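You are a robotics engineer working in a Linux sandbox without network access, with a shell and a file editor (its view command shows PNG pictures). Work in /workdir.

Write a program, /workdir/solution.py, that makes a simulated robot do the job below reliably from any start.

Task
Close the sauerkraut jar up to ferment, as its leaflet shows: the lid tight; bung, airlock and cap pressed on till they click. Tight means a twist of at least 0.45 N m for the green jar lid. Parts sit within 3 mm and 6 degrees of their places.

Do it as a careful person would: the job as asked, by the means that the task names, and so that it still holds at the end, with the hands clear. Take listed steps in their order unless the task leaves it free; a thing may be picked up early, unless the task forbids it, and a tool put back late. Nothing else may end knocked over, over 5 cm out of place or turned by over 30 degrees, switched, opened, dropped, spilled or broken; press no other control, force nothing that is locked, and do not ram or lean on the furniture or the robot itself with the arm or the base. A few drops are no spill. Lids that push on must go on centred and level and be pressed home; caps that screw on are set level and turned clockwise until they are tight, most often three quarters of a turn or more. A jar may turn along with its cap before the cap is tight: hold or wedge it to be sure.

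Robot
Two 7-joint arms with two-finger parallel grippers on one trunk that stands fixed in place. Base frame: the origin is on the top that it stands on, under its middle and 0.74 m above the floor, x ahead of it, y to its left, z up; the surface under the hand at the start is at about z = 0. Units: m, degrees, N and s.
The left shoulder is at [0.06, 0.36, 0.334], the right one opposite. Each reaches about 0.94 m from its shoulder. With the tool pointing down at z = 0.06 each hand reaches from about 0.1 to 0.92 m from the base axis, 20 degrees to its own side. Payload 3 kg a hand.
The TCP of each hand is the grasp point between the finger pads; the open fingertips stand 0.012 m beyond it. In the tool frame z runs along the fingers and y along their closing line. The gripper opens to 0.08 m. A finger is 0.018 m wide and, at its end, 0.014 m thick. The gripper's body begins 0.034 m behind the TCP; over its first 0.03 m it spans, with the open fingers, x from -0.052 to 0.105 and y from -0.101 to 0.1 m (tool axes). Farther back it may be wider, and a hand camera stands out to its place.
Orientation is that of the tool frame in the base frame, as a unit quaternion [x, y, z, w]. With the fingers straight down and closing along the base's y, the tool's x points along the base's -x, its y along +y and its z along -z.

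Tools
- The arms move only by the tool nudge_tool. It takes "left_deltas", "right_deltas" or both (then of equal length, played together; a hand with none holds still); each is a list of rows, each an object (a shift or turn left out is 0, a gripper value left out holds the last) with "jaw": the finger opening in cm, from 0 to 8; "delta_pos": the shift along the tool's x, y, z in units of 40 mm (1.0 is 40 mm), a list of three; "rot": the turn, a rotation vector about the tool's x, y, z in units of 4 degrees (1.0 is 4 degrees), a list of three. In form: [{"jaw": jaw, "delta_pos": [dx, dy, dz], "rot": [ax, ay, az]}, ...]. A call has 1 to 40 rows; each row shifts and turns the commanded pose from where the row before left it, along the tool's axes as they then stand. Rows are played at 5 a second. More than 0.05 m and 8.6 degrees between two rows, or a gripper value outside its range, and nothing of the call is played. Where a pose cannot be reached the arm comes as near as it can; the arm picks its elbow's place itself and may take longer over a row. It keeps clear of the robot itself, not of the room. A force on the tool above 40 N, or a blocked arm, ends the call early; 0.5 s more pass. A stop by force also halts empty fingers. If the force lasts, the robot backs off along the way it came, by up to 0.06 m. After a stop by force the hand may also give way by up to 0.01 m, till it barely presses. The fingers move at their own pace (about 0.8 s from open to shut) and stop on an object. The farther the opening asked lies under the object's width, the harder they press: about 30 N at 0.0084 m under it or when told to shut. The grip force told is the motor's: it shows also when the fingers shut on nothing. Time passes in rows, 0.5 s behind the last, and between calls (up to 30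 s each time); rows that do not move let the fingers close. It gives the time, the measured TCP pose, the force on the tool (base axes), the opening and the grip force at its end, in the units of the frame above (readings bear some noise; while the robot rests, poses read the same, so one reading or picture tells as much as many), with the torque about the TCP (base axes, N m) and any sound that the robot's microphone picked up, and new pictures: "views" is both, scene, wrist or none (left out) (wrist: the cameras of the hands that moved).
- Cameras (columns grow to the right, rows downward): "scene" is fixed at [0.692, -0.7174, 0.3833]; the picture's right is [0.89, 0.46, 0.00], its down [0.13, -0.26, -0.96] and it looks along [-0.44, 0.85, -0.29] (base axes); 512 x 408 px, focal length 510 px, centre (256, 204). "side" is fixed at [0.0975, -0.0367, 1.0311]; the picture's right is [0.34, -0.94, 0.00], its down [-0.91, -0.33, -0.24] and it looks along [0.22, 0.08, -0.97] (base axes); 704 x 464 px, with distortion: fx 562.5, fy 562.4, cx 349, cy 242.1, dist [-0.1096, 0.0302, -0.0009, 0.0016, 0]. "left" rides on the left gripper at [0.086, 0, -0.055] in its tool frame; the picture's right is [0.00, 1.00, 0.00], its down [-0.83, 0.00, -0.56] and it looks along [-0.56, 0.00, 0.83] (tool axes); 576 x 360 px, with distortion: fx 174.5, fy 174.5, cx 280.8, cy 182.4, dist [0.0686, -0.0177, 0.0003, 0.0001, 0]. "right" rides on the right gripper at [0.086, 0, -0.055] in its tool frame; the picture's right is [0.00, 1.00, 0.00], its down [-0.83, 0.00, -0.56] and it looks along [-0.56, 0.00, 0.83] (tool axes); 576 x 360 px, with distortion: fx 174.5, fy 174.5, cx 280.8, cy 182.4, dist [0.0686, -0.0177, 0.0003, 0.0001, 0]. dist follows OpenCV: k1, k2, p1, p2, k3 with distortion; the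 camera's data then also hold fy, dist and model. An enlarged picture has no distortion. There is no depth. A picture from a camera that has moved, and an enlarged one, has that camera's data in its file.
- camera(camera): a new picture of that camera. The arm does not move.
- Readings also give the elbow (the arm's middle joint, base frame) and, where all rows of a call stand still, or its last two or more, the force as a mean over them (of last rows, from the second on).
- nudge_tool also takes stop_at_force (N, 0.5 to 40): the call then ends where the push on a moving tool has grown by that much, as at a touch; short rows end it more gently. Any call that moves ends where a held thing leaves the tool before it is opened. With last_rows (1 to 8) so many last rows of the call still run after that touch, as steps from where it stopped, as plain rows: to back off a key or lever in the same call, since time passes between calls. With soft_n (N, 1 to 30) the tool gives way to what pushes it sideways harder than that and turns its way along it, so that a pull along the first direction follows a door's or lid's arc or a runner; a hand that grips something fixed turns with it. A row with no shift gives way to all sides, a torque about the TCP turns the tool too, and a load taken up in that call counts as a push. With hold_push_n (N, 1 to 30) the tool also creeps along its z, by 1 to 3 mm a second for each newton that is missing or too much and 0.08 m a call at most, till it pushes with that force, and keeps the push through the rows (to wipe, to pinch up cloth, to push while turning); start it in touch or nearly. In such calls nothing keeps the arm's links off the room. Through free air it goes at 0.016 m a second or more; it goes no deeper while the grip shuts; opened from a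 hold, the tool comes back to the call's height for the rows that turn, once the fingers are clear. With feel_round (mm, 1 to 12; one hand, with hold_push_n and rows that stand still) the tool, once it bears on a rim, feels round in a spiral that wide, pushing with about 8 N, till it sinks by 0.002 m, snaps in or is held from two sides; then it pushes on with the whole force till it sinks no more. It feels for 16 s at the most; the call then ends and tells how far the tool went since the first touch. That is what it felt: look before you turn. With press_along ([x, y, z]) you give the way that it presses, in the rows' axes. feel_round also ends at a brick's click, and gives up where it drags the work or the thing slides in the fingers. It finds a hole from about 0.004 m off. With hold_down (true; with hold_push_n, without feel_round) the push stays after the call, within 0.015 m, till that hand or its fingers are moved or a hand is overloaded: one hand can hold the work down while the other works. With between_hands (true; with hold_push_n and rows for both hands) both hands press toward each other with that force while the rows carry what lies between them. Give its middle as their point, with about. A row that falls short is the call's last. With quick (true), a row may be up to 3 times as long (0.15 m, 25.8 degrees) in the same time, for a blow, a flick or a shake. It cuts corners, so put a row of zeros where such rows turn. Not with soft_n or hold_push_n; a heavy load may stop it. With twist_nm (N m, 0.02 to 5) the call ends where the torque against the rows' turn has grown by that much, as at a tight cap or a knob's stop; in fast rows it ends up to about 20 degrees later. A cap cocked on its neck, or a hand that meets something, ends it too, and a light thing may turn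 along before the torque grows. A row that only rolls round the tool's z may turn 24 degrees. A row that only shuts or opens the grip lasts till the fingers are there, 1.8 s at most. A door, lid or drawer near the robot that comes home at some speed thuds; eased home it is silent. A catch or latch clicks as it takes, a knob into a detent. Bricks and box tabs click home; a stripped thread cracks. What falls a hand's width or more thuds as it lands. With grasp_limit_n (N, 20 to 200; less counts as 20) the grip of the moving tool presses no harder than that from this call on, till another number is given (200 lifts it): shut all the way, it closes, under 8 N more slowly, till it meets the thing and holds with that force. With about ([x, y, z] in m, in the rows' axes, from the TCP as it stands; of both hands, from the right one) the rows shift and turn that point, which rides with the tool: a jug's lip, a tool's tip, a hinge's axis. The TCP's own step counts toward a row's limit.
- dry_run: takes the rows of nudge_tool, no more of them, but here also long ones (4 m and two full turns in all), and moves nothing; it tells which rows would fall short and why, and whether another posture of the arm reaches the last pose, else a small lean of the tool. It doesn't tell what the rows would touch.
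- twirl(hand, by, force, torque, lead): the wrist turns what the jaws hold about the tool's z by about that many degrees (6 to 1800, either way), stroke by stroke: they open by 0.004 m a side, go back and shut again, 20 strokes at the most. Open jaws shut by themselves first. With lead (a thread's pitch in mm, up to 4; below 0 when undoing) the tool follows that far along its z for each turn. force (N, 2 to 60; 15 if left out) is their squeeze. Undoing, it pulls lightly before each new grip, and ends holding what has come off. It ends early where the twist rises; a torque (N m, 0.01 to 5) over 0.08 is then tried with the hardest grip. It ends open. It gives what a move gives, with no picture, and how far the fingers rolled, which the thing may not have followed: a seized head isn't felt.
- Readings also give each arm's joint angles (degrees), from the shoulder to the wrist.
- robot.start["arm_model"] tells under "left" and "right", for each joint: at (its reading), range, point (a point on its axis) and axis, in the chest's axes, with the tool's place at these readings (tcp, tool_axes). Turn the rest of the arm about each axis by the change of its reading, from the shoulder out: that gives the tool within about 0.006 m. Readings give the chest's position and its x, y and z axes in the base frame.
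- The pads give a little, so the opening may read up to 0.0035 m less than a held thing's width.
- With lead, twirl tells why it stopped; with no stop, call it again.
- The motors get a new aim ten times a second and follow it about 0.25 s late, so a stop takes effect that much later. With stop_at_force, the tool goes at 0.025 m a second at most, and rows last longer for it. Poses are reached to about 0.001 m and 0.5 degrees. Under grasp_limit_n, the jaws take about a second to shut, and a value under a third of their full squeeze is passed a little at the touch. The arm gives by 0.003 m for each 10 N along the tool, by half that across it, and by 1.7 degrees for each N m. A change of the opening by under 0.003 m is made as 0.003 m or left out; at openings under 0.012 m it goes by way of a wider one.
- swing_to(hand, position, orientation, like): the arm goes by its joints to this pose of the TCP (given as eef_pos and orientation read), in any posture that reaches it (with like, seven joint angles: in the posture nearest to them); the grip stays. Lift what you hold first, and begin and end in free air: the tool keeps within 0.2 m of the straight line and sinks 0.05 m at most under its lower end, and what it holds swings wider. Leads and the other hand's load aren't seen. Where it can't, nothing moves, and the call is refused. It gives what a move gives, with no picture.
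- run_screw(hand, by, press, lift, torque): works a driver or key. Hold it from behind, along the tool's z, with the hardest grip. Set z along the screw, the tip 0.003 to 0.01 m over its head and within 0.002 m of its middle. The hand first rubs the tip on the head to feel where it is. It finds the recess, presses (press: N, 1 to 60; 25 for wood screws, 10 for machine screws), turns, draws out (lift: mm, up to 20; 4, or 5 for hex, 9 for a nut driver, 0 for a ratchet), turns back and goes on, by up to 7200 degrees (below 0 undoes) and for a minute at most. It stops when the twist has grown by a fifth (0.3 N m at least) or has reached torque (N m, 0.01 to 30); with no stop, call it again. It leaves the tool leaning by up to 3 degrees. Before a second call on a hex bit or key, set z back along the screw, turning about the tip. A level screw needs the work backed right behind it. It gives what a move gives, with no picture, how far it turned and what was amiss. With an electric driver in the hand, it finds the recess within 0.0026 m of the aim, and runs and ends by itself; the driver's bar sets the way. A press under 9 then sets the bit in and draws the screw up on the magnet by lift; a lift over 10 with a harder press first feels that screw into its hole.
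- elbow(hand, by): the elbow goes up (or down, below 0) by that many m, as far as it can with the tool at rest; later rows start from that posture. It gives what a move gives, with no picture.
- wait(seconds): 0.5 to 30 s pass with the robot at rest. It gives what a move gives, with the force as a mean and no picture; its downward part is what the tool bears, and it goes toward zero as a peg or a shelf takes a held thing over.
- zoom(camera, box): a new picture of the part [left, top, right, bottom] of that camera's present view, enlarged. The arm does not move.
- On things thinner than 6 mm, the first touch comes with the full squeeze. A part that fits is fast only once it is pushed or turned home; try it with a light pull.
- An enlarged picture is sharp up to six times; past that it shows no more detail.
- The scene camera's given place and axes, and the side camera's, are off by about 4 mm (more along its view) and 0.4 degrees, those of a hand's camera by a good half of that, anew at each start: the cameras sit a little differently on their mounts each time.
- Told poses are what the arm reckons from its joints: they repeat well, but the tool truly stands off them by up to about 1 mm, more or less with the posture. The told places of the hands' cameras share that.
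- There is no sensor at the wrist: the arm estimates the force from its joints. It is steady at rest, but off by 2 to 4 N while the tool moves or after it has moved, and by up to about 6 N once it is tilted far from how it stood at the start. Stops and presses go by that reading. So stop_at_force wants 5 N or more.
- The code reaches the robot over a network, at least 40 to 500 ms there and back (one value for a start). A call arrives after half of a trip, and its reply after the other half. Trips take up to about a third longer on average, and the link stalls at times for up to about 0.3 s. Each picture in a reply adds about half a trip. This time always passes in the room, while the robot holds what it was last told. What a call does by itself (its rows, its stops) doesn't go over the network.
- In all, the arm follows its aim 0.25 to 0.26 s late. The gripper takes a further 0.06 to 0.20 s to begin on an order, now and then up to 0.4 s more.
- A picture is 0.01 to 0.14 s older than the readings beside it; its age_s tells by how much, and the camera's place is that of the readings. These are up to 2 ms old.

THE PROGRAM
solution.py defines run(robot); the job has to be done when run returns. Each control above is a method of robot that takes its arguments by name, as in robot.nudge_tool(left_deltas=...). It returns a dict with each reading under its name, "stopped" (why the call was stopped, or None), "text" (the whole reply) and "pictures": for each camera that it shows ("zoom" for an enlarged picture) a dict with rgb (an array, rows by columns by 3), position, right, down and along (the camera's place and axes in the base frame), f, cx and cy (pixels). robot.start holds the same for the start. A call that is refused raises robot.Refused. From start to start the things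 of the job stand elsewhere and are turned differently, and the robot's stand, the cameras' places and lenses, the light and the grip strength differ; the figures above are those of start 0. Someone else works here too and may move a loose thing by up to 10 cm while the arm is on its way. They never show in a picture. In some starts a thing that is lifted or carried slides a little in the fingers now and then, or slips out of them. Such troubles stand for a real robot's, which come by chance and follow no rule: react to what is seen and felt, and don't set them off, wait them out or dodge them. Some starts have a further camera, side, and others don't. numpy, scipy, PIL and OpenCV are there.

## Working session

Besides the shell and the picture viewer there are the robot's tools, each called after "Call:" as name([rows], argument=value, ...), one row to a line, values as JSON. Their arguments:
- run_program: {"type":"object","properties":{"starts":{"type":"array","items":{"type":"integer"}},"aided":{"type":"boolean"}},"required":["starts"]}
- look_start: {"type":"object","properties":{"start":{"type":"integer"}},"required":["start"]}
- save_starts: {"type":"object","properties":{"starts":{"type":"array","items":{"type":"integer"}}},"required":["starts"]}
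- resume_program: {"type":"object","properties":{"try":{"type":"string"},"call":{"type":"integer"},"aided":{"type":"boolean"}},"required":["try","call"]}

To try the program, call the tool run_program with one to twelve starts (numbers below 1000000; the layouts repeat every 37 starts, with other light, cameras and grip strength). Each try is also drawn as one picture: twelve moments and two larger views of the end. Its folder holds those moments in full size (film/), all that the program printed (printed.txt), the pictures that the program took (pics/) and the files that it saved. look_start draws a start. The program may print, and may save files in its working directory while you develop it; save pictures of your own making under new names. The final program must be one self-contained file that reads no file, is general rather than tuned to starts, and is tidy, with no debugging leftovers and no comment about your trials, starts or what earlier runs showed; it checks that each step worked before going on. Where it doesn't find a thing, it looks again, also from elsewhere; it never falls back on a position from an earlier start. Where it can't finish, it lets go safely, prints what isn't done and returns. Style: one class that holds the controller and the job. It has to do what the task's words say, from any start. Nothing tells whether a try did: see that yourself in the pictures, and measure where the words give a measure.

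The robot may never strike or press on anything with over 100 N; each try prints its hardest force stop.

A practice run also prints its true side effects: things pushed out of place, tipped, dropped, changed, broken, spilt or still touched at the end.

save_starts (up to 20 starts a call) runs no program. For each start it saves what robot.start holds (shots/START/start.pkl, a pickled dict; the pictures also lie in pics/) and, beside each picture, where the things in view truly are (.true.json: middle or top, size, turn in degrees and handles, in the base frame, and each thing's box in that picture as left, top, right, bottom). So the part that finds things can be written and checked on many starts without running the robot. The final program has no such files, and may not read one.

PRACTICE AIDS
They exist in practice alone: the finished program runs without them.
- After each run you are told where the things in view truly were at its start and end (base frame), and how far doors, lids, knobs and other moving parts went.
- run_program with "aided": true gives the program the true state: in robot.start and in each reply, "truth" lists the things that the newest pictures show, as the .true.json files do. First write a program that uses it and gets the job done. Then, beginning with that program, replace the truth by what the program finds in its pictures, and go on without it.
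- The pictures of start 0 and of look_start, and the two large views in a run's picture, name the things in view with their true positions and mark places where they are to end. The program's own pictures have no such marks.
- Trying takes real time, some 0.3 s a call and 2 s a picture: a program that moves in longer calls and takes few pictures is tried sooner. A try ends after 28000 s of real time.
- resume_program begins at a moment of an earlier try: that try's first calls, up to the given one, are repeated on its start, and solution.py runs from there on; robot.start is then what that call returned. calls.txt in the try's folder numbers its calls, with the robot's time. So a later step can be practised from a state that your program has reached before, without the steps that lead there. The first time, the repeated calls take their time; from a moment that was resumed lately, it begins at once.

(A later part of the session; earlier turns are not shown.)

View /workdir/runs/166_start242/film.png

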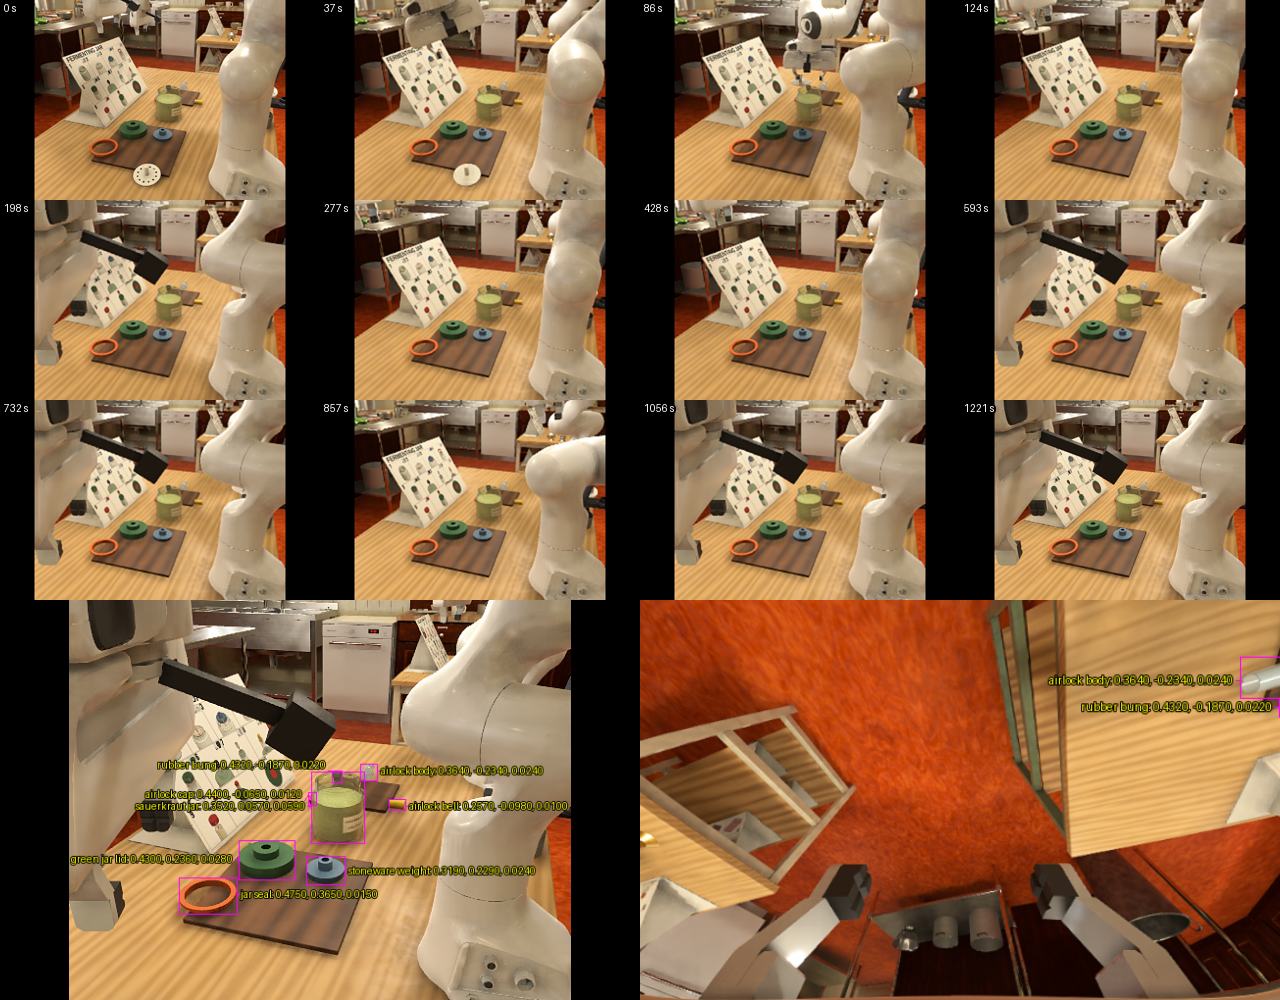

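View /workdir/runs/166_start244/film.png

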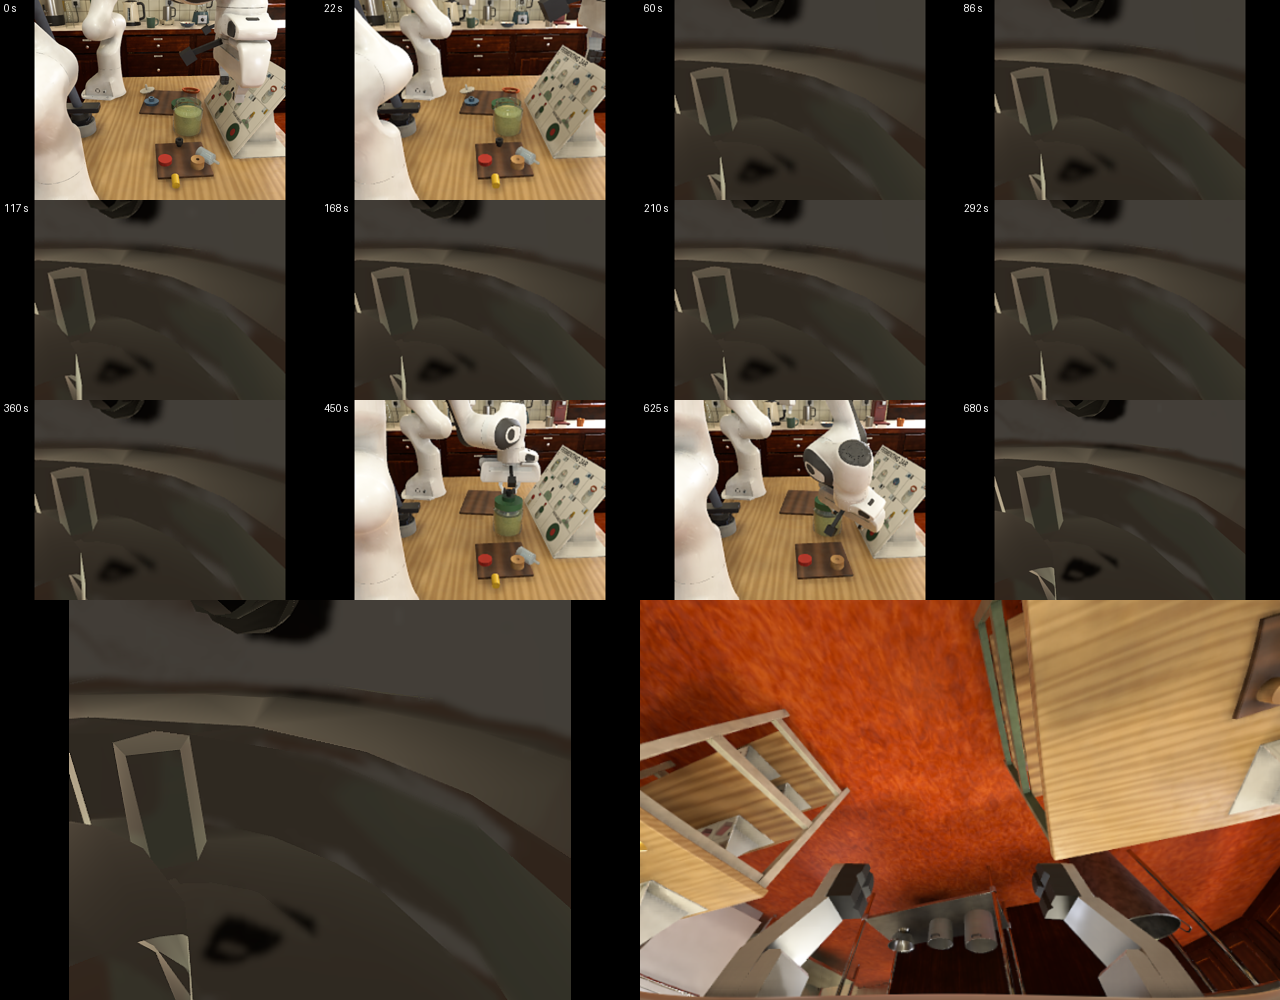

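```bash
cd /workdir && cmp solution.py solution_clean8.py && echo same && wc -l solution.py && ls runs/166_start242 && ls runs/166_start242/film && cat runs/166_start242/printed.txt && sed -n 45,100p runs/166_start242/calls.txt | cut -c1-220
```

```text
same
1741 solution.py
calls.txt
film
film.png
pics
printed.txt
solution.py
00_0s.png
01_37s.png
02_86s.png
03_124s.png
04_198s.png
05_277s.png
06_428s.png
07_593s.png
08_732s.png
09_857s.png
10_1056s.png
11_1221s.png
Not done: guard, weight, seal, lid, bung, body, bell, cap; the guard is nowhere to be seen.
45 57.0 s nudge_tool
46 59.5 s nudge_tool
47 60.5 s nudge_tool
48 62.2 s nudge_tool
49 63.8 s swing_to
50 65.5 s swing_to
51 67.6 s swing_to
52 69.6 s swing_to
53 70.8 s wait
54 70.9 s zoom
55 71.5 s zoom
56 73.8 s nudge_tool
57 74.6 s nudge_tool
58 79.9 s nudge_tool
59 81.0 s nudge_tool
60 82.4 s nudge_tool
61 83.8 s nudge_tool
62 84.7 s nudge_tool
63 85.8 s wait
64 86.0 s zoom
65 86.4 s zoom
66 88.5 s nudge_tool
67 89.6 s wait
68 89.8 s zoom
69 90.2 s zoom
70 92.2 s nudge_tool
71 93.4 s wait
72 93.5 s zoom
73 93.9 s zoom
74 96.2 s nudge_tool
75 97.9 s swing_to
76 99.0 s wait
77 99.2 s zoom
78 102.2 s swing_to
79 104.6 s swing_to
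80 107.1 s swing_to
81 108.2 s wait
82 108.3 s zoom
83 108.7 s zoom
84 109.5 s zoom
85 110.2 s zoom
86 110.9 s zoom
87 113.2 s swing_to
88 114.3 s wait
89 114.5 s zoom
90 114.8 s zoom
91 115.6 s zoom
92 116.4 s zoom
93 117.2 s zoom
94 119.4 s swing_to
95 120.5 s wait
96 120.7 s zoom
97 121.0 s zoom
98 121.7 s zoom
99 124.3 s swing_to
100 126.2 s swing_to
```

```bash
cd /workdir && wc -l src/*.py && grep -n "def " src/*.py | cut -c1-160
```

```text
   73 src/a_head.py
  128 src/b_arm.py
  183 src/c_shapes.py
  185 src/d_see.py
  313 src/e_move.py
  241 src/f_find.py
  618 src/g_job.py
 1741 total
src/a_head.py:20:def unit(vector):
src/a_head.py:24:def shift(offset):
src/a_head.py:32:def turn(axis, degrees):
src/a_head.py:41:def turn_of(pose):
src/a_head.py:46:def angle_between(first, second):
src/a_head.py:50:def swivel(first, second):
src/a_head.py:55:def carry(pose, points):
src/a_head.py:60:def local(pose, points):
src/a_head.py:64:def grid(*values):
src/a_head.py:69:def beads(start, end, count):
src/b_arm.py:49:def arm_frames(hand, joints):
src/b_arm.py:58:def arm_postures(hand, tools, last_joint):
src/b_arm.py:60:    def dot(first, second):
src/b_arm.py:91:def follow(hand, joints, tools):
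src/b_arm.py:104:def strain(joints):
src/b_arm.py:111:def way_out(tools):
src/b_arm.py:117:def hand_spheres(opening):
src/b_arm.py:122:def arm_spheres(frames):
src/c_shapes.py:10:def ring(radii, height, count=16):
src/c_shapes.py:16:def turned(colour, profile, coloured=None, bulk=0.5):
src/c_shapes.py:41:def block(colour, face, planes, yaws):
src/c_shapes.py:52:def board(half):
src/c_shapes.py:58:def distance(shape, points):
src/c_shapes.py:98:def middle_of(name, pose):
src/c_shapes.py:102:def top_of(name, pose):
src/c_shapes.py:107:def underside(name, pose):
src/c_shapes.py:112:def fitting(host, seat, loose, holds, grip, press_jaws=None):
src/c_shapes.py:152:def grips_at(name, off_axis, width, low, high):
src/c_shapes.py:172:def grips_on(name):
src/d_see.py:2:def project(view, points):
src/d_see.py:9:def rays(view, pixels):
src/d_see.py:14:def sample(image, pixels):
src/d_see.py:19:def values_at(image, pixels):
src/d_see.py:25:def likeness(view, wood, colour):
src/d_see.py:27:    def tones_of(rgb):
src/d_see.py:31:    def odds(typical):
src/d_see.py:46:def shrink(image):
src/d_see.py:50:def silhouette(view, shape, pose):
src/d_see.py:64:def slide(view, clues, marks, middle, reach):
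src/d_see.py:74:def edge_field(rgb):
src/d_see.py:83:def edge_normals(view, points, tangents):
src/d_see.py:90:def rim_scores(view, radius, height, poses):
src/d_see.py:98:def nearest_edges(view, points, tangents, reach):
src/d_see.py:117:def wire_edges(segments, count=20):
src/d_see.py:123:def round_edges(shape, eye):
src/d_see.py:147:def pad_edges(opening):
src/d_see.py:154:def fit_edges(view, edges, guess, middle, slack, reaches, axes=np.eye(3)):
src/e_move.py:7:    def __init__(self, robot):
src/e_move.py:27:    def call(self, control, **arguments):
src/e_move.py:35:    def holds(self, hand, width):
src/e_move.py:40:    def lose_load(self):
src/e_move.py:51:    def tool(self, hand):
src/e_move.py:56:    def joints(self, hand):
src/e_move.py:59:    def opening(self, hand):
src/e_move.py:62:    def force(self, hand):
src/e_move.py:65:    def twist(self, hand):
src/e_move.py:68:    def play(self, hand, rows, **options):
src/e_move.py:76:    def rows_to(self, hand, target, step):
src/e_move.py:84:    def glide(self, hand, target, step=0.015, **options):
src/e_move.py:88:    def set_jaws(self, hand, opening, grip=FULL_GRIP):
src/e_move.py:93:    def lift(self, hand, height):
src/e_move.py:96:    def lean_on(self, hand, newtons, roll=0):
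src/e_move.py:108:    def bear_on(self, hand, newtons):
src/e_move.py:114:    def lift_off(self, hand):
src/e_move.py:125:    def gap(self, points, skip=()):
src/e_move.py:136:    def hand_room(self, tools, opening, skip=()):
src/e_move.py:140:    def arm_room(self, hand, frames, other_joints=None, leeway=0):
src/e_move.py:144:        def between(middles, radii, spheres):
src/e_move.py:168:    def travel_room(self, hand, joints):
src/e_move.py:179:    def best_posture(self, hand, tracks, costs, other_joints=None):
src/e_move.py:206:    def route(self, hand, goal):
src/e_move.py:210:        def spare(postures):
src/e_move.py:246:    def swing(self, hand, goal):
src/e_move.py:276:    def park(self, hand):
src/e_move.py:282:    def eye(self, hand):
src/e_move.py:285:    def picture(self, hand, middle, radius):
src/e_move.py:301:    def stand_back(self, hand, middle, span, heights, headings, slants=(5, 22, 38), skip=()):
src/f_find.py:1:    def view(self, hand, shot):
src/f_find.py:18:    def edges(self, view, name, pose):
src/f_find.py:34:    def placed(self):
src/f_find.py:42:    def likely_places(self, view, name, middle, radius, level):
src/f_find.py:68:    def resting_poses(self, name, middle, level, spacing=15):
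src/f_find.py:75:    def best_matches(self, view, name, guesses, like, area):
src/f_find.py:89:    def best_fit(self, view, name, guesses, slack):
src/f_find.py:113:    def look_at(self, hand, name, guesses, slack, enough=0.6):
src/f_find.py:121:    def calibrate(self, hand):
src/f_find.py:134:    def overview(self, hand, spot):
src/f_find.py:147:    def search_areas(self, name, spot):
src/f_find.py:159:    def search(self, view, name, spot):
src/f_find.py:172:    def in_jar(self, name, pose):
src/f_find.py:177:    def survey(self):
src/f_find.py:197:    def find_again(self, name):
src/f_find.py:212:    def note(self, name, pose):
src/f_find.py:219:    def nearest_hands(self, point):
src/f_find.py:222:    def inspect(self, name):
src/g_job.py:3:    def seat(self, name, above=0):
src/g_job.py:7:    def off_seat(self, name):
src/g_job.py:12:    def stack_top(self):
src/g_job.py:15:    def clear_height(self, name):
src/g_job.py:19:    def ways_to_hold(self, name, pose, grips, opening):
src/g_job.py:31:    def grip_options(self, name, pose, goal):
src/g_job.py:50:    def choose_grip(self, name, pose, goal, rise):
src/g_job.py:69:    def seating_grip(self, name, pose):
src/g_job.py:74:    def take(self, name, grip, tries):
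src/g_job.py:104:    def free_rests(self, name):
src/g_job.py:126:    def lay_anew(self, name):
src/g_job.py:140:    def drag(self, name):
src/g_job.py:168:    def pick(self, name):
src/g_job.py:182:    def holding(self, goal):
src/g_job.py:188:    def carry_over(self, goal, rise):
src/g_job.py:201:    def check_load(self):
src/g_job.py:217:    def note_hanging(self):
src/g_job.py:223:    def check_host(self, hand, host):
src/g_job.py:233:    def set_on(self, name):
src/g_job.py:260:    def put_down(self, rests=None):
src/g_job.py:280:    def let_go(self):
src/g_job.py:290:    def upright(self, hand, point):
src/g_job.py:295:    def posture_over(self, hand, point):
src/g_job.py:300:    def hover(self, hand):
src/g_job.py:309:    def seen_on_seat(self, hand, name):
src/g_job.py:325:    def sits_well(self, hand, name):
src/g_job.py:338:    def press(self, hand, name):
src/g_job.py:350:    def shove(self, hand, name, middle, off):
src/g_job.py:361:    def draw(self, hand, middle, off):
src/g_job.py:374:    def centre(self, hand, name):
src/g_job.py:397:    def roll(self, hand, degrees, lead=0):
src/g_job.py:405:    def roll_left(self, hand):
src/g_job.py:409:    def over_lid(self, hand, stroke):
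src/g_job.py:420:    def idle_twist(self, hand):
src/g_job.py:428:    def bear_on_lid(self, hand, push):
src/g_job.py:440:    def leave_lid(self, hand):
src/g_job.py:451:    def run_down(self, hand, push):
src/g_job.py:469:    def twist_tight(self, hand, push):
src/g_job.py:489:    def screw_on(self, hand):
src/g_job.py:501:    def unscrew(self, hand):
src/g_job.py:516:    def look_inside(self, hand):
src/g_job.py:530:    def reopen(self):
src/g_job.py:546:    def add(self, name):
src/g_job.py:573:    def back_off(self):
src/g_job.py:585:    def persist(self, tries, action, *arguments):
src/g_job.py:597:    def withdraw(self):
src/g_job.py:604:    def run(self):
src/g_job.py:617:def run(robot):
```

```bash
cd /workdir && cat src/g_job.py
```

```text
    # ----- Taking a part -----

    def seat(self, name, above=0):
        step = STEPS[name]
        return self.poses[step.host] @ shift(Z * (step.seat + above))

    def off_seat(self, name):
        """How far a part is beside its seat and above it, and how much it leans."""
        pose = np.linalg.inv(self.seat(name)) @ self.placed()[name]
        return np.hypot(*pose[:2, 3]), pose[2, 3], angle_between(pose[:3, 2], Z)

    def stack_top(self):
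        return max(self.poses[name][2, 3] + SHAPES[name].height for name in self.stack)

    def clear_height(self, name):
        """How far over its seat a part just clears the jar and all that is on it."""
        return self.stack_top() + 0.004 - self.seat(name)[2, 3]

    def ways_to_hold(self, name, pose, grips, opening):
        """The tool poses of grips all round a part's axis, and what their lack of room costs."""
        heading = np.degrees(np.arctan2(pose[1, 2], pose[0, 2]))
        frame = shift(pose[:3, 3]) @ turn(Z, heading) @ turn(Y, angle_between(pose[:3, 2], Z))
        tools = frame @ SPINS @ grips[:, None]
        spheres = hand_spheres(opening)
        room = (tools[..., 2, :3] @ spheres[:, :3].T + tools[..., 2, 3:] - spheres[:, 3]).min(-1)
        free = (room > 0) & (tools[..., 2, 2] < 0.1)
        room[~free] = -1
        room[free] = self.hand_room(tools[free], opening, (name,))
        return tools, np.where(room > 0.0003, 0.002 / (np.abs(room) + 0.001), np.inf)

    def grip_options(self, name, pose, goal):
        """For each hold, tilt and hand, the grip that has most room at a pose and at a goal."""
        reach = {hand: 16 * np.sum((pose[:3, 3] - SHOULDER[hand]) ** 2) for hand in HANDS}
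        for width, grips, tilts, costs in grips_on(name):
            puts, put_costs = self.ways_to_hold(name, goal, grips, width + 0.005)
            put_costs = np.maximum(put_costs, self.ways_to_hold(name, goal, grips, width)[1])
            for play, extra in ((0.012, 0), (0.005, 0.7)):
                opening = min(width + play, 0.08)
                takes, take_costs = self.ways_to_hold(name, pose, grips, opening)
                totals = costs + extra + take_costs.min(1) + put_costs.min(1) / 3
                for tilt in np.unique(tilts[np.isfinite(totals)]):
                    best = np.where(tilts == tilt, totals, np.inf).argmin()
                    for hand in HANDS:
                        yield SimpleNamespace(
                            hand=hand, width=width, opening=opening,
                            rank=totals[best] + reach[hand], cost=costs[best] + extra + reach[hand],
                            takes=takes[best], take_costs=take_costs[best],
                            puts=puts[best], put_costs=put_costs[best] / 3)

    def choose_grip(self, name, pose, goal, rise):
        """The best grip with which a hand can take a part and bring it down to a goal, or None."""
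        choices = []
        for grip in sorted(self.grip_options(name, pose, goal), key=lambda option: option.rank):
            if len(choices) == 8 or any(choice.cost < grip.rank + 2 for choice in choices):
                break
            ways_in = np.stack([shift(0.07 * way_out(grip.takes)) @ grip.takes, grip.takes], 1)
            ways_down = shift([Z * rise, Z * 0]) @ grip.puts[:, None]
            try:
                taking, spin, grip.joints = self.best_posture(
                    grip.hand, ways_in, grip.take_costs, PARKED)
                putting, _, _ = self.best_posture(grip.hand, ways_down, grip.put_costs, PARKED)
            except self.Trouble:
                continue
            grip.cost += taking + putting
            grip.pose = np.linalg.inv(pose) @ grip.takes[spin]
            choices.append(grip)
        return min(choices, key=lambda choice: choice.cost, default=None)

    def seating_grip(self, name, pose):
        loose = STEPS[name].loose
        return self.choose_grip(name, pose, self.seat(name, loose),
                                self.clear_height(name) + 0.025 - loose)

    def take(self, name, grip, tries):
        """Looks at a part once more, grips it and lifts it, for so many tries at its seat."""
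        hand = grip.hand
        self.park(OTHER[hand])
        if self.hand_room(arm_frames(hand, grip.joints)[0, 7], 0.08) < 0.012:
            self.set_jaws(hand, grip.opening)
        self.swing(hand, grip.joints)
        pose = self.look_at(hand, name, [self.poses[name]], (3, 3, 2, 3, 3, 3))
        if pose is None:
            raise self.Trouble(f'the {name} is not where it was')
        self.note(name, pose)
        tool = pose @ grip.pose
        if self.hand_room(tool, grip.opening, (name,)) < -0.002:
            raise self.Trouble(f'there is no room for the fingers at the {name}')
        self.set_jaws(hand, grip.opening)
        self.glide(hand, shift(0.035 * way_out(tool)) @ tool, 0.004, stop_at_force=7)
        if self.glide(hand, tool, 0.004, stop_at_force=7):
            self.glide(hand, tool, 0.002, stop_at_force=7)
        if np.linalg.norm(self.tool(hand)[:3, 3] - tool[:3, 3]) > 0.003:
            raise self.Trouble(f'the fingers met something on their way to the {name}')
        self.set_jaws(hand, 0, STEPS[name].grip)
        if not self.holds(hand, grip.width):
            self.set_jaws(hand, grip.opening)
            raise self.Trouble(f'the fingers did not close on the {name}')
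        self.hand = hand
        self.load = SimpleNamespace(hand=hand, name=name, pose=np.linalg.inv(grip.pose),
                                    width=grip.width, tries_left=tries, sag=STEPS[name].sag)
        del self.poses[name]
        self.lift(hand, 0.07)

    def free_rests(self, name):
        """Poses at which a part can be let go just over open table, to stand or to lie.

        One that stands on its head need only be turned till it falls onto its side, and the seal
        till it falls flat. The cap would roll away on its side."""
        shape, now = SHAPES[name], self.placed()[name]
        x, y = grid(np.arange(0.3, 0.53, 0.02), np.arange(-0.42, 0.47, 0.02))
        spots = np.c_[x, y, 0 * x + BOARD / 2]
        room = np.min([distance(SHAPES[other], local(pose, spots))
                       for other, pose in self.poses.items() if other != name], 0)
        merits = np.minimum(room, 0.11) - np.linalg.norm(spots - now[:3, 3], axis=1) / 8
        merits[room < shape.reach + 0.01] = -np.inf
        tilt = 70 if name == 'seal' else 105 if now[2, 2] < -0.9 else 90
        ways = [] if name == 'cap' else list(SPINS[::3] @ turn(Y, tilt))
        ways += [np.eye(4)] * int(shape.rests[0][0] < 1)
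        for _ in range(3):
            spot = spots[merits.argmax()]
            if np.isfinite(merits.max()):
                for pose in shift(spot) @ ways @ shift(-shape.middle):
                    yield shift(Z * (DROP - underside(name, pose))) @ pose
            merits[np.linalg.norm(spots - spot, axis=1) < 0.09] = -np.inf

    def lay_anew(self, name):
        """Lays a part elsewhere, so that it can be gripped the way that its seat needs."""
        plans = []
        for rest in self.free_rests(name):
            first = self.choose_grip(name, self.poses[name], rest, 0.05)
            second = first and self.seating_grip(name, shift(Z * -DROP) @ rest)
            if second:
                plans.append((first.cost + second.cost, first, rest))
        if not plans:
            return self.drag(name)
        plans.sort(key=lambda plan: plan[0])
        self.take(name, plans[0][1], 0)
        self.put_down([rest for _, _, rest in plans])

    def drag(self, name):
        """Draws a part out to where a grip gets at it, with the shut fingertips on its top."""
        shape, pose = SHAPES[name], self.poses[name]
        if self.choose_grip(name, pose, pose, 0.05):
            raise self.Trouble(f'the {name} cannot be brought to its seat')
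        moves = shift(np.vstack(ring([0.02, 0.04], 0, 8)))
        grips = [self.choose_grip(name, move @ pose, move @ pose, 0.05) for move in moves]
        if not any(grips):
            raise self.Trouble(f'the {name} cannot be gripped as it lies')
        best = np.argmin([grip.cost if grip else np.inf for grip in grips])
        hand, way = grips[best].hand, unit(moves[best, :3, 3])
        top = middle_of(name, pose) - 0.011 * way
        top[2] = carry(pose, ring(*shape.profile.T))[..., 2].max() + 0.012
        tools = shift(top) @ np.vstack(SPINS @ POINTING_DOWN @ turn(Y, [0, 15, -15])[:, None])
        room = self.hand_room(tools, 0, (name,))
        costs = np.where(room > 0.002, 0.01 / np.abs(room) + 90 * (1 + tools[:, 2, 2]), np.inf)
        self.park(OTHER[hand])
        self.set_jaws(hand, 0.004)
        _, index, joints = self.best_posture(hand, shift([Z * 0.05, Z * 0]) @ tools[:, None], costs)
        self.swing(hand, joints)
        self.glide(hand, shift(Z * 0.006) @ tools[index], 0.004, stop_at_force=7)
        self.glide(hand, shift(Z * -0.006) @ tools[index], 0.001, stop_at_force=5)
        self.glide(hand, shift(0.036 * way - 0.0015 * Z) @ self.tool(hand), 0.002, stop_at_force=15)
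        self.poses[name] = shift(0.025 * way) @ pose
        self.glide(hand, shift(Z * 0.006) @ self.tool(hand), 0.001)
        self.lift(hand, 0.05)
        self.set_jaws(hand, 0.08)

    def pick(self, name):
        for _ in range(4):
            self.inspect(name)
            grip = self.seating_grip(name, self.poses[name])
            if grip:
                if grip.pose[2, 0] > BLIND:
                    self.hover(grip.hand)
                    self.check_host(grip.hand, STEPS[name].host)
                return self.take(name, grip, 3)
            self.lay_anew(name)
        raise self.Trouble(f'the {name} does not stay as it is laid')

    # ----- Putting it on -----

    def holding(self, goal):
        """The tool pose, turned as little as can be, that puts the load's axis on a goal's."""
        tool = self.tool(self.load.hand)
        held = tool @ self.load.pose
        return shift(goal[:3, 3]) @ swivel(held[:3, 2], goal[:3, 2]) @ shift(-held[:3, 3]) @ tool

    def carry_over(self, goal, rise):
        """Brings the load to that far above a goal, in a posture from which it can go down.

        One that may swing down in the fingers travels higher, and is looked at before it sinks."""
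        hand, name, sag = self.load.hand, self.load.name, self.load.sag
        grip, opening = np.linalg.inv(self.load.pose), self.load.width + 0.005
        tools, costs = self.ways_to_hold(name, shift(Z * 0.004) @ goal, grip[None], opening)
        tracks = shift([Z * (rise + sag - 0.004), Z * -0.004]) @ tools[0, :, None]
        self.swing(hand, self.best_posture(hand, tracks, costs[0])[2])
        if sag:
            self.check_load()
            self.glide(hand, shift(Z * -sag) @ self.tool(hand), 0.005, stop_at_force=7)

    def check_load(self):
        """Measures how the part sits between the fingers; it may have slid or swung in them."""
        hand, name = self.load.hand, self.load.name
        tool = self.tool(hand)
        squash = (self.opening(hand) + 0.0013) / self.load.width if name == 'bung' else 1
        frame = tool @ np.diag([1, squash, 1, 1])
        drop, swing = grid(np.arange(0, 0.018, 0.0035), (0, -12, 12))
        slides = shift(np.outer(drop, -tool[2, :3] * [1, 0, 1])) @ turn(Y, swing)
        pose = self.look_at(hand, name, frame @ slides @ self.load.pose, (3, 1, 3, 2, 8, 2), 0.5)
        if pose is None:
            if self.load.sag:
                self.note_hanging()
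            raise self.Trouble(f'the {name} does not sit right in the fingers')
        self.load.pose = (np.linalg.inv(tool) @ pose @ np.linalg.inv(frame @ self.load.pose)
                          @ tool @ self.load.pose)

    def note_hanging(self):
        """Takes the load to have swung down about the fingertips, so that it is laid down next."""
        tips, swing = Z * 0.012, 90 * np.sign(self.load.pose[1, 3])
        self.load.pose = shift(tips) @ turn(X, swing) @ shift(-tips) @ self.load.pose
        self.load.sag = self.load.tries_left = 0

    def check_host(self, hand, host):
        """Measures the thing that a part goes on; looks for the jar if it has been moved."""
        lean = 2 if host == 'body' else 0.3
        pose = self.look_at(hand, host, [self.poses[host]], (5, 5, 1.5, lean, lean, lean))
        if pose is None:
            self.shunned[hand].append(self.joints(hand))
            self.find_again([other for other in self.stack if SHAPES[other].radius > 0.03][-1])
            raise self.Trouble('the jar is not where it was')
        self.note(host, pose)

    def set_on(self, name):
        """Lines the load up over its seat, lowers it and lets it go.

        A push fit is lowered till it rests on its seat. Any other part is let go a hair above,
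        since a bump would make what lies in the jar slide."""
        hand, step, clear = self.load.hand, STEPS[name], self.clear_height(name)
        lowest = -0.004 if step.press_jaws else step.loose + 0.0018
        self.carry_over(self.seat(name, step.loose), clear + 0.025 - step.loose)
        for offset in [0 * X, 0 * X, *ring(0.0013, 0, 4)[:, 0]]:
            self.check_load()
            if np.linalg.inv(self.load.pose)[2, 0] < BLIND + 0.1:
                self.check_host(hand, step.host)
            for _ in range(2):
                if self.glide(hand, self.holding(shift(offset) @ self.seat(name, clear)), 0.004,
                              stop_at_force=7) and self.off_seat(name)[1] > clear + 0.002:
                    raise self.Trouble(f'the {name} met something over the jar')
            touched = self.glide(hand, self.holding(shift(offset) @ self.seat(name, lowest)),
                                 0.0018, stop_at_force=6)
            if step.press_jaws and not touched:
                raise self.Trouble(f'the {name} finds no seat')
            if not touched or self.off_seat(name)[1] < step.loose + 0.0028:
                self.stack.append(name)
                return self.let_go()
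            self.glide(hand, self.holding(self.seat(name, clear + 0.025)), 0.006)
        self.load.tries_left = 0
        raise self.Trouble(f'the {name} does not go down to its seat')

    def put_down(self, rests=None):
        """Lays the load on the table, at the first of the rests that the arm can bring it to."""
        hand, name = self.load.hand, self.load.name
        held = self.placed()[name]
        for rest in rests or sorted(self.free_rests(name),
                                    key=lambda rest: angle_between(rest[:3, 2], held[:3, 2])):
            try:
                self.carry_over(rest, 0.05)
            except self.Trouble:
                if not self.load or self.reading['stopped']:
                    raise
                continue
            tool = self.holding(rest)
            depth = min(DROP + 0.002, self.hand_room(tool, self.load.width + 0.007) - 0.001)
            self.glide(hand, shift(Z * -depth) @ tool, 0.002, stop_at_force=6)
< truncated lines 275-301 >
..."
        top, tool = np.array([*self.poses['jar'][:2, 3], self.stack_top()]), self.tool(hand)
        if tool[2, 2] < -0.99 and np.linalg.norm(tool[:3, 3] - top - Z * 0.055) < 0.05:
            self.glide(hand, self.upright(hand, top + Z * 0.055))
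        else:
            self.park(OTHER[hand])
            self.swing(hand, self.posture_over(hand, top))

    def seen_on_seat(self, hand, name):
        """Measures a part on the jar and its host, if need be from several sides."""
        self.hover(hand)
        roll = 60 * np.sign(self.roll_left(hand).sum())
        base = 'lid' if 'bung' in self.stack else 'jar'
        for _ in range(3):
            self.check_host(hand, STEPS[name].host if name == 'bell' else base)
            guesses = [self.seat(name, above) for above in (0, STEPS[name].loose)]
            slack = (4, 4, 0.5, 4, 4, 4) if name == 'bell' else (3, 3, 3, 4, 4, 4)
            pose = self.look_at(hand, name, guesses + [self.poses[name]], slack)
            if pose is not None:
                self.poses[name] = pose
                return True
            self.roll(hand, roll)
        return False

    def sits_well(self, hand, name):
        """Whether a part that has been set on is where it has to be, or can be pressed there."""
        if not self.seen_on_seat(hand, name):
            return False
        beside, above, lean = self.off_seat(name)
        if name == 'bell':
            return above < 0.005
        if STEPS[name].press_jaws:
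            return beside < 0.004 and lean < 15 and above < STEPS[name].loose + 0.004
        if name == 'lid':
            return beside < 0.0025 and lean < 6 and above < 0.01
        return beside < 0.012 and lean < 5 and above < 0.003

    def press(self, hand, name):
        """Presses a part home with both fingertips on its top."""
        top = top_of(name, self.poses[name]) + 0.012 * Z
        self.set_jaws(hand, STEPS[name].press_jaws)
        self.glide(hand, self.upright(hand, top + 0.004 * Z), 0.008, stop_at_force=8)
        self.glide(hand, self.upright(hand, top - 0.003 * Z), 0.001)
        self.bear_on(hand, 27 if name == 'seal' else 35)
        foot = self.tool(hand)[2, 3] - 0.012 - SHAPES[name].height
        self.lift_off(hand)
        if not self.clicked and (name != 'seal' or foot > self.seat(name)[2, 3] + 0.002):
            raise self.Trouble(f'the {name} does not go home')

    def shove(self, hand, name, middle, off):
        """Shoves a part in the jar to the middle by closing the fingers loosely round it."""
        width, (x, y, _) = STEPS[name].holds[0, 1], off @ self.tool(hand)[:3, :3]
        roll, (back, ahead) = np.degrees(np.arctan2(y, x)) % 180 - 90, self.roll_left(hand)
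        self.roll(hand, roll + 180 * (roll < back) - 180 * (roll > ahead))
        self.set_jaws(hand, width + 0.005 + 2 * max(np.linalg.norm(off), 0.003))
        for height in (0.025, 0.003, 0.003):
            self.glide(hand, self.upright(hand, middle + height * Z), 0.004, stop_at_force=7)
        self.set_jaws(hand, width + 0.0004)
        self.set_jaws(hand, width + 0.008)

    def draw(self, hand, middle, off):
        """Draws a part toward the middle with one fingertip on its top."""
        off = off * min(1, 0.004 / np.linalg.norm(off))
        fingertip = self.tool(hand)[:3, :3] @ [0, self.opening(hand) / 2 + 0.007, 0.012]
        touch = middle + off / 2 - fingertip
        self.glide(hand, self.upright(hand, touch + 0.03 * Z))
        self.glide(hand, self.upright(hand, touch + 0.014 * Z), 0.004, stop_at_force=7)
        self.glide(hand, self.upright(hand, touch - 0.002 * Z), 0.0012, stop_at_force=5)
        if self.tool(hand)[2, 3] < touch[2] + 0.003:
            self.glide(hand, shift(Z * -0.001) @ self.tool(hand))
            self.glide(hand, shift(-off) @ self.tool(hand), 0.001)
        self.glide(hand, shift(Z * 0.015) @ self.tool(hand), 0.002)

    def centre(self, hand, name):
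        """Brings a part that lies loose on its seat to the middle.

        Where the seal leaves the fingers too little room, the guard's stem draws the weight."""
        for limit in np.linspace(0.0018 if name == 'bell' else 0.0012, 0.0026, 5):
            middle = top_of(name, self.seat(name))
            off = (top_of(name, self.poses[name]) - middle) * [1, 1, 0]
            if np.linalg.norm(off) < limit:
                return
            if name == 'bell':
                self.draw(hand, middle, off)
            elif 'seal' in self.stack and np.linalg.norm(off) > 0.0045:
                self.draw(hand, top_of('guard', self.seat('guard')), off)
            else:
                self.shove(hand, name, middle, off)
            self.lift(hand, 0.04)
            self.set_jaws(hand, 0.08)
            if not self.seen_on_seat(hand, name):
                break
        raise self.Trouble(f'the {name} does not stay in the middle')

    # ----- The lid -----

    def roll(self, hand, degrees, lead=0):
        """Rolls the tool about its z, going down by lead a turn; tells how far it rolled."""
        halfway, count = self.tool(hand) @ turn(Z, degrees / 2), int(abs(degrees) / 12) + 1
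        step = degrees / count
        row = {'rot': [0, 0, step / 4], 'delta_pos': [0, 0, lead * step / 360 / 0.04]}
        self.play(hand, [row] * count)
        return degrees / 2 + turn_of(np.linalg.inv(halfway) @ self.tool(hand))[2]

    def roll_left(self, hand):
        """How far the wrist can still turn counter-clockwise and clockwise."""
        return np.sort((ROLL_RANGE - self.joints(hand)[6]) * JOINT_SIGN[hand][6])

    def over_lid(self, hand, stroke):
        """Brings the open fingers over the lid, with the wrist turned back for a stroke.

        The arm takes up a fresh posture each time, since the elbow wanders as the wrist rolls."""
        touch = self.poses['lid'][:3, 3] + LID_TOUCH * Z
        joints = self.posture_over(hand, touch + 0.005 * Z)
        joints[6] = np.clip(EASY_POSTURE[6] - JOINT_SIGN[hand][6] * stroke / 2, *ROLL_RANGE)
        self.swing(hand, joints)
        self.set_jaws(hand, LID_JAWS)
        self.glide(hand, self.upright(hand, touch + 0.025 * Z))

    def idle_twist(self, hand):
        """The twist that the arm reads in this posture as it rolls with nothing in its hand."""
        twists = []
        for _ in range(8):
            self.roll(hand, 0.8)
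            twists.append(self.twist(hand))
        return np.mean(twists[2:])

    def bear_on_lid(self, hand, push):
        """Stands both fingertips on the lid, near its rim, and pushes down to turn it by friction.

        Shutting them on its knob would jolt the jar and make what lies in it slide. The push
        also keeps the jar from rocking, and from turning along on the table."""
        touch = self.poses['lid'][:3, 3] + LID_TOUCH * Z
        self.glide(hand, self.upright(hand, touch + 0.003 * Z), 0.004, stop_at_force=7)
        self.glide(hand, self.upright(hand, touch), 0.001, stop_at_force=9)
        self.bear_on(hand, push)
        if abs(self.tool(hand)[2, 3] - touch[2]) > 0.005:
            raise self.Trouble('the fingertips do not stand on the lid')

    def leave_lid(self, hand):
        """Takes the hand off the lid and looks how high it stands on its thread."""
        self.poses['lid'] = self.seat('lid', PITCH * self.thread_left / 360)
        self.lift_off(hand)
        if not self.seen_on_seat(hand, 'lid'):
            raise self.Trouble('the lid is not on the jar')
        height = self.off_seat('lid')[1]
        self.thread_left = np.clip(self.thread_left, *np.maximum(
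            (height + np.array([-0.002, 0.003])) / PITCH * 360, 0))
        return height

    def run_down(self, hand, push):
        """Turns the lid down its thread as far as the wrist goes, giving way between rolls.

        Where it may drag on the seal, small steps under the full push keep the jar still."""
        self.bear_on_lid(hand, push if self.thread_left < SEAL_DRAG else 0.6 * push)
        for _ in range(50):
            stroke = min(self.thread_left, self.roll_left(hand)[1], 35)
            if stroke < 4:
                return
            if self.thread_left < SEAL_DRAG:
                self.thread_left -= 6
                stopped = self.lean_on(hand, push, 6)
            else:
                self.thread_left -= self.roll(hand, stroke, PITCH)
                stopped = self.reading['stopped'] or self.lean_on(hand, 0.6 * push)
            if stopped:
                return

    def twist_tight(self, hand, push):
        """Turns the lid on in small steps; tells whether the twist is enough.

        Single readings of the twist are rough, so the fewer there are, the more their mean has
        to pass what is needed."""
        idle, twists = self.idle_twist(hand), []
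        self.bear_on_lid(hand, push)
        for _ in range(40):
            if self.roll_left(hand)[1] < -4 or self.lean_on(hand, push, 0.8 if twists else 2):
                break
            twists.append(self.twist(hand) - idle)
            if np.mean(twists[-3:]) < TIGHT / 2:
                twists = []
            if any(np.mean(twists[-count:]) > TIGHT + 0.3 / np.sqrt(count)
                   for count in range(3, len(twists) + 1)):
                return True
            if len(twists) == 16:
                return np.mean(twists[4:]) > TIGHT
        return False

    def screw_on(self, hand):
        for push in np.linspace(24, 29, 8):
            self.over_lid(hand, self.thread_left + 90)
            tight = False
            if self.thread_left > 10:
                self.run_down(hand, push)
            else:
                tight = self.twist_tight(hand, push)
            if self.leave_lid(hand) < 0.002 and tight:
                return
        raise self.Trouble('the lid does not get tight')

    def unscrew(self, hand):
        """Turns the lid back: gently till it is loose, and a whole stroke once it stands high."""
        for push in np.linspace(30, 34, 6):
            nearly_off = self.off_seat('lid')[1] > 0.004
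            push *= 0.55 if nearly_off else 1
            self.over_lid(hand, -360)
            self.bear_on_lid(hand, push)
            for step in [1] * 16 * bool(self.thread_left < SEAL_DRAG) + [8] * 40:
                if self.roll_left(hand)[0] > -step or self.lean_on(hand, push, -step):
                    break
                self.thread_left = min(self.thread_left + step, THREAD)
            if self.leave_lid(hand) > 0.0055 and nearly_off:
                return
        raise self.Trouble('the lid does not come off')

    def look_inside(self, hand):
        """Looks down the hole in the lid whether the guard or the weight has slid."""
        tip = top_of('guard', self.seat('guard'))
        self.stand_back(hand, tip, 0.11, (90,), np.arange(0, 360, 20), (0,), self.stack)
        self.check_host(hand, 'lid')
        if np.linalg.norm(tip[:2] - self.poses['lid'][:2, 3]) > 0.004:
            raise self.Trouble('the jar is not where it was')
        view = self.picture(hand, tip, 0.014)
        offsets = np.transpose(grid(*[np.arange(-0.005, 0.005, 0.0001)] * 2, [0]))
        for name, rim in UNDER_LID.items():
            seat = [*self.poses['lid'][:2, 3], self.seat(name)[2, 3]]
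            scores = rim_scores(view, *rim, shift(seat + offsets))
            self.slid |= scores.max() < 0.65 or np.linalg.norm(offsets[scores.argmax()]) > 0.0028

    def reopen(self):
        """Takes the lid off again, and brings what has slid under it back to the middle."""
        if 'lid' in self.stack:
            self.unscrew(self.hand)
            self.stack.remove('lid')
        if self.load:
            self.put_down()
        elif self.off_seat('lid')[0] < 0.03:
            self.lay_anew('lid')
        if not self.seen_on_seat(self.hand, 'weight'):
            raise self.Trouble('the weight does not show in the jar')
        self.centre(self.hand, 'weight')
        self.poses['weight'], self.slid = self.seat('weight'), False

    # ----- The job -----

    def add(self, name):
        """Does what is still to do for a part, whether it is loose, in the hand or on its seat."""
        if self.slid:
            self.reopen()
        if name not in self.stack:
            if self.load and not self.load.tries_left:
                self.put_down()
            if not self.load:
                self.pick(name)
            self.load.tries_left -= 1
            self.clicked, self.thread_left = False, THREAD
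            self.set_on(name)
        if not self.sits_well(self.hand, name) and not self.clicked and self.thread_left >= THREAD:
            self.stack.remove(name)
            raise self.Trouble(f'the {name} does not sit right')
        if name == 'lid':
            self.screw_on(self.hand)
            if self.persist(3, self.look_inside, self.hand):
                print('What lies under the lid could not be checked.')
            if self.slid:
                raise self.Trouble('the guard and the weight have slid under the lid')
        elif STEPS[name].press_jaws:
            self.press(self.hand, name)
        else:
            self.centre(self.hand, name)
        self.poses[name] = shift(self.seat(name)[:3, 3])

    def back_off(self):
        """After a mishap: lets go of all but the load, and lifts the hands clear."""
        for hand in HANDS:
            empty = not self.load or self.load.hand != hand
            self.shunned[hand].append(self.joints(hand))
            if empty and self.reading[f'{hand}_grip_force'] > 3:
                self.set_jaws(hand, self.opening(hand) + 0.008)
            if self.travel_room(hand, self.joints(hand)).min() < 0.015:
                self.lift(hand, 0.07)
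            if empty and self.opening(hand) < 0.075:
                self.set_jaws(hand, 0.08)

    def persist(self, tries, action, *arguments):
        """Tries an action several times; gives None once it has worked, else what went wrong."""
        self.shunned, mishap = {hand: [] for hand in HANDS}, None
        for _ in range(tries):
            try:
                if mishap:
                    self.back_off()
                return action(*arguments)
            except (self.Trouble, self.robot.Refused, ValueError, cv2.error) as trouble:
                mishap = trouble
        return mishap

    def withdraw(self):
        """Lays down what is still held and takes both hands away."""
        if self.load:
            self.put_down()
        for hand in HANDS:
            self.park(hand)

    def run(self):
        to_do = list(STEPS)
        mishap = self.persist(2, self.survey)
        while to_do and not mishap:
            mishap = self.persist(12, self.add, to_do[0])
            to_do = to_do[not mishap:]
        if mishap:
            print(f'Not done: {", ".join(to_do)}; {mishap}.')
            self.persist(2, self.back_off)
        if self.persist(4, self.withdraw):
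            print('The hands could not be taken away.')


def run(robot):
    Fermenter(robot).run()
```

```bash
cd /workdir && ls runs/166_start242/pics | head -40; sed -n 95,183p src/c_shapes.py
```

```text
000_left.json
000_left.png
000_right.json
000_right.png
000_scene.json
000_scene.png
000_side.json
000_side.png
006_zoom.json
006_zoom.png
007_zoom.json
007_zoom.png
008_zoom.json
008_zoom.png
009_zoom.json
009_zoom.png
010_zoom.json
010_zoom.png
011_zoom.json
011_zoom.png
012_zoom.json
012_zoom.png
013_zoom.json
013_zoom.png
015_zoom.json
015_zoom.png
016_zoom.json
016_zoom.png
017_zoom.json
017_zoom.png
018_zoom.json
018_zoom.png
019_zoom.json
019_zoom.png
020_zoom.json
020_zoom.png
022_zoom.json
022_zoom.png
023_zoom.json
023_zoom.png
}


def middle_of(name, pose):
    return carry(pose, SHAPES[name].middle[None])[..., 0, :]


def top_of(name, pose):
    """The middle of a round thing's upper end."""
    return pose[:3, 3] + pose[:3, 2] * SHAPES[name].height


def underside(name, pose):
    """The height of a round thing's lowest point."""
    return carry(pose, ring(*SHAPES[name].profile.T))[..., 2].min()


def fitting(host, seat, loose, holds, grip, press_jaws=None):
    """How a part goes on, in mm.

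    seat: the height of its foot over its host's foot when it is home.
    loose: how much higher it stands when the hand has set it on.
    holds: where it can be pinched, as (way off the axis, width, lowest level, highest level).
    grip: the most that the fingers may press it with, in N.
    press_jaws: for a push fit, the opening with which both fingertips stand on its top.
    A part that is held off its axis can swing down in the fingers, and then hangs lower by sag."""
    return SimpleNamespace(
        host=host, seat=seat / 1000, loose=loose / 1000, holds=np.array(holds) / 1000, grip=grip,
        press_jaws=press_jaws and press_jaws / 1000, sag=2 * holds[0][0] / 1000)


STEPS = {
    'guard': fitting('jar', 80, 0, [(0, 12, 6, 33)], FULL_GRIP),
    'weight': fitting('guard', 4, 0, [(0, 26, 12, 28), (0, 68, 0, 11)], FULL_GRIP),
    'seal': fitting('jar', 111, 5, [(41.6, 8.5, 4, 12), (-41.6, 8.5, 4, 12)], FULL_GRIP, 72),
    'lid': fitting('jar', 105, 8.5, [(0, 47.2, 22, 37)], FULL_GRIP),
    'bung': fitting('lid', 24, 10, [(0, 25.8, 13, 25), (0, 17.2, 2, 13)], LIGHT_GRIP, 4),
    'body': fitting('bung', 5, 8.5, [(0, 36, 26, 75)], LIGHT_GRIP, 20),
    'bell': fitting('body', 30, 19, [(0, 21, 0, 35)], LIGHT_GRIP),
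    'cap': fitting('body', 66, 1.5, [(0, 42, 0, 13)], LIGHT_GRIP, 12),
}
SPINS = turn(Z, np.arange(0, 360, 15))
BLIND = 0.35  # With the tool's x raised more than this, its camera does not see a seat below.
DROP = 0.015  # How far over the table a part that is laid down is lined up.
LID_JAWS = 0.072  # The opening with which the fingertips stand on the lid,
LID_TOUCH = 0.0325  # and the height of the TCP over the lid's foot when they do.
PITCH, THREAD = 0.005, 540  # The lid's thread: lead for each turn, and degrees to its end.
SEAL_DRAG = 220  # How many degrees before that end the lid may begin to drag on the seal.
TIGHT = 0.45  # The twist, in N m, at which the lid is tight.
# The rims (radius, height) of the parts that show through the hole in the lid.
UNDER_LID = {'guard': (0.006, 0.031), 'weight': (0.0069, 0.028)}
# Spots over which a hand takes its wide pictures, till all things are found.
LOOKOUTS = [('right', 0.38, -0.15), ('left', 0.34, 0.28), ('right', 0.3, 0.05),
            ('right', 0.3, -0.42), ('left', 0.3, 0.52), ('right', 0.55, -0.38),
            ('left', 0.55, 0.45), ('left', 0.45, 0), ('left', 0.14, 0.22), ('right', 0.14, -0.22)]


def grips_at(name, off_axis, width, low, high):
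    """Tool poses, in a part's frame, at which the pads cover enough of a hold; tilts; costs.

    The camera cannot tell how far off a flat part is that it sees edge on between the pads."""
    shape = SHAPES[name]
    level, side, tilt = grid(np.arange(low - 0.008, high + 0.008, max((high - low) / 14, 0.001)),
                             np.arange(-2, 3) * 0.003, np.arange(-165, 181, 15))
    grips = shift(np.c_[side, off_axis + 0 * side, level]) @ POINTING_DOWN @ turn(Y, tilt)
    line = carry(np.linalg.inv(grips), np.linspace([0, off_axis, low], [0, off_axis, high], 100))
    covered = (np.abs(line[..., ::2] - [0, 0.0035]) < 0.0085).all(-1).mean(1) * (high - low)
    spheres = hand_spheres(width + 0.002)
    gaps = distance(shape, carry(shift(Z * -0.001) @ grips, spheres[:, :3])) - spheres[:, 3]
    good = (gaps.min(1) > 0) & (covered > 0.007)
    eye = (grips @ CAMERA)[:, 2, 3]
    edge_on = (-0.03 < eye) & (eye < shape.height + 0.007)
    costs = (0.006 / (np.maximum(covered, 0.007) - 0.004) + 80 * np.abs(side)
             + 4 * (tilt % 90 > 0) + 1.5 * (tilt > 20) + 4 * edge_on * (width > 3 * shape.height))
    return grips[good], tilt[good], costs[good]


def grips_on(name):
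    """The width and the grips of each hold.

    A long part can also be taken by its ends, off its axis so that a pad bears on an open rim."""
    for hold in STEPS[name].holds:
        yield hold[1], *grips_at(name, *hold)
    shape, tilts = SHAPES[name], np.array([-90, 90])
    if shape.height > 1.5 * shape.radius:
        grips = shift(Z * shape.height / 2) @ turn(X, tilts) @ shift([-0.004, 0, -0.008])
        yield shape.height, grips, tilts, np.full(2, 8)
```

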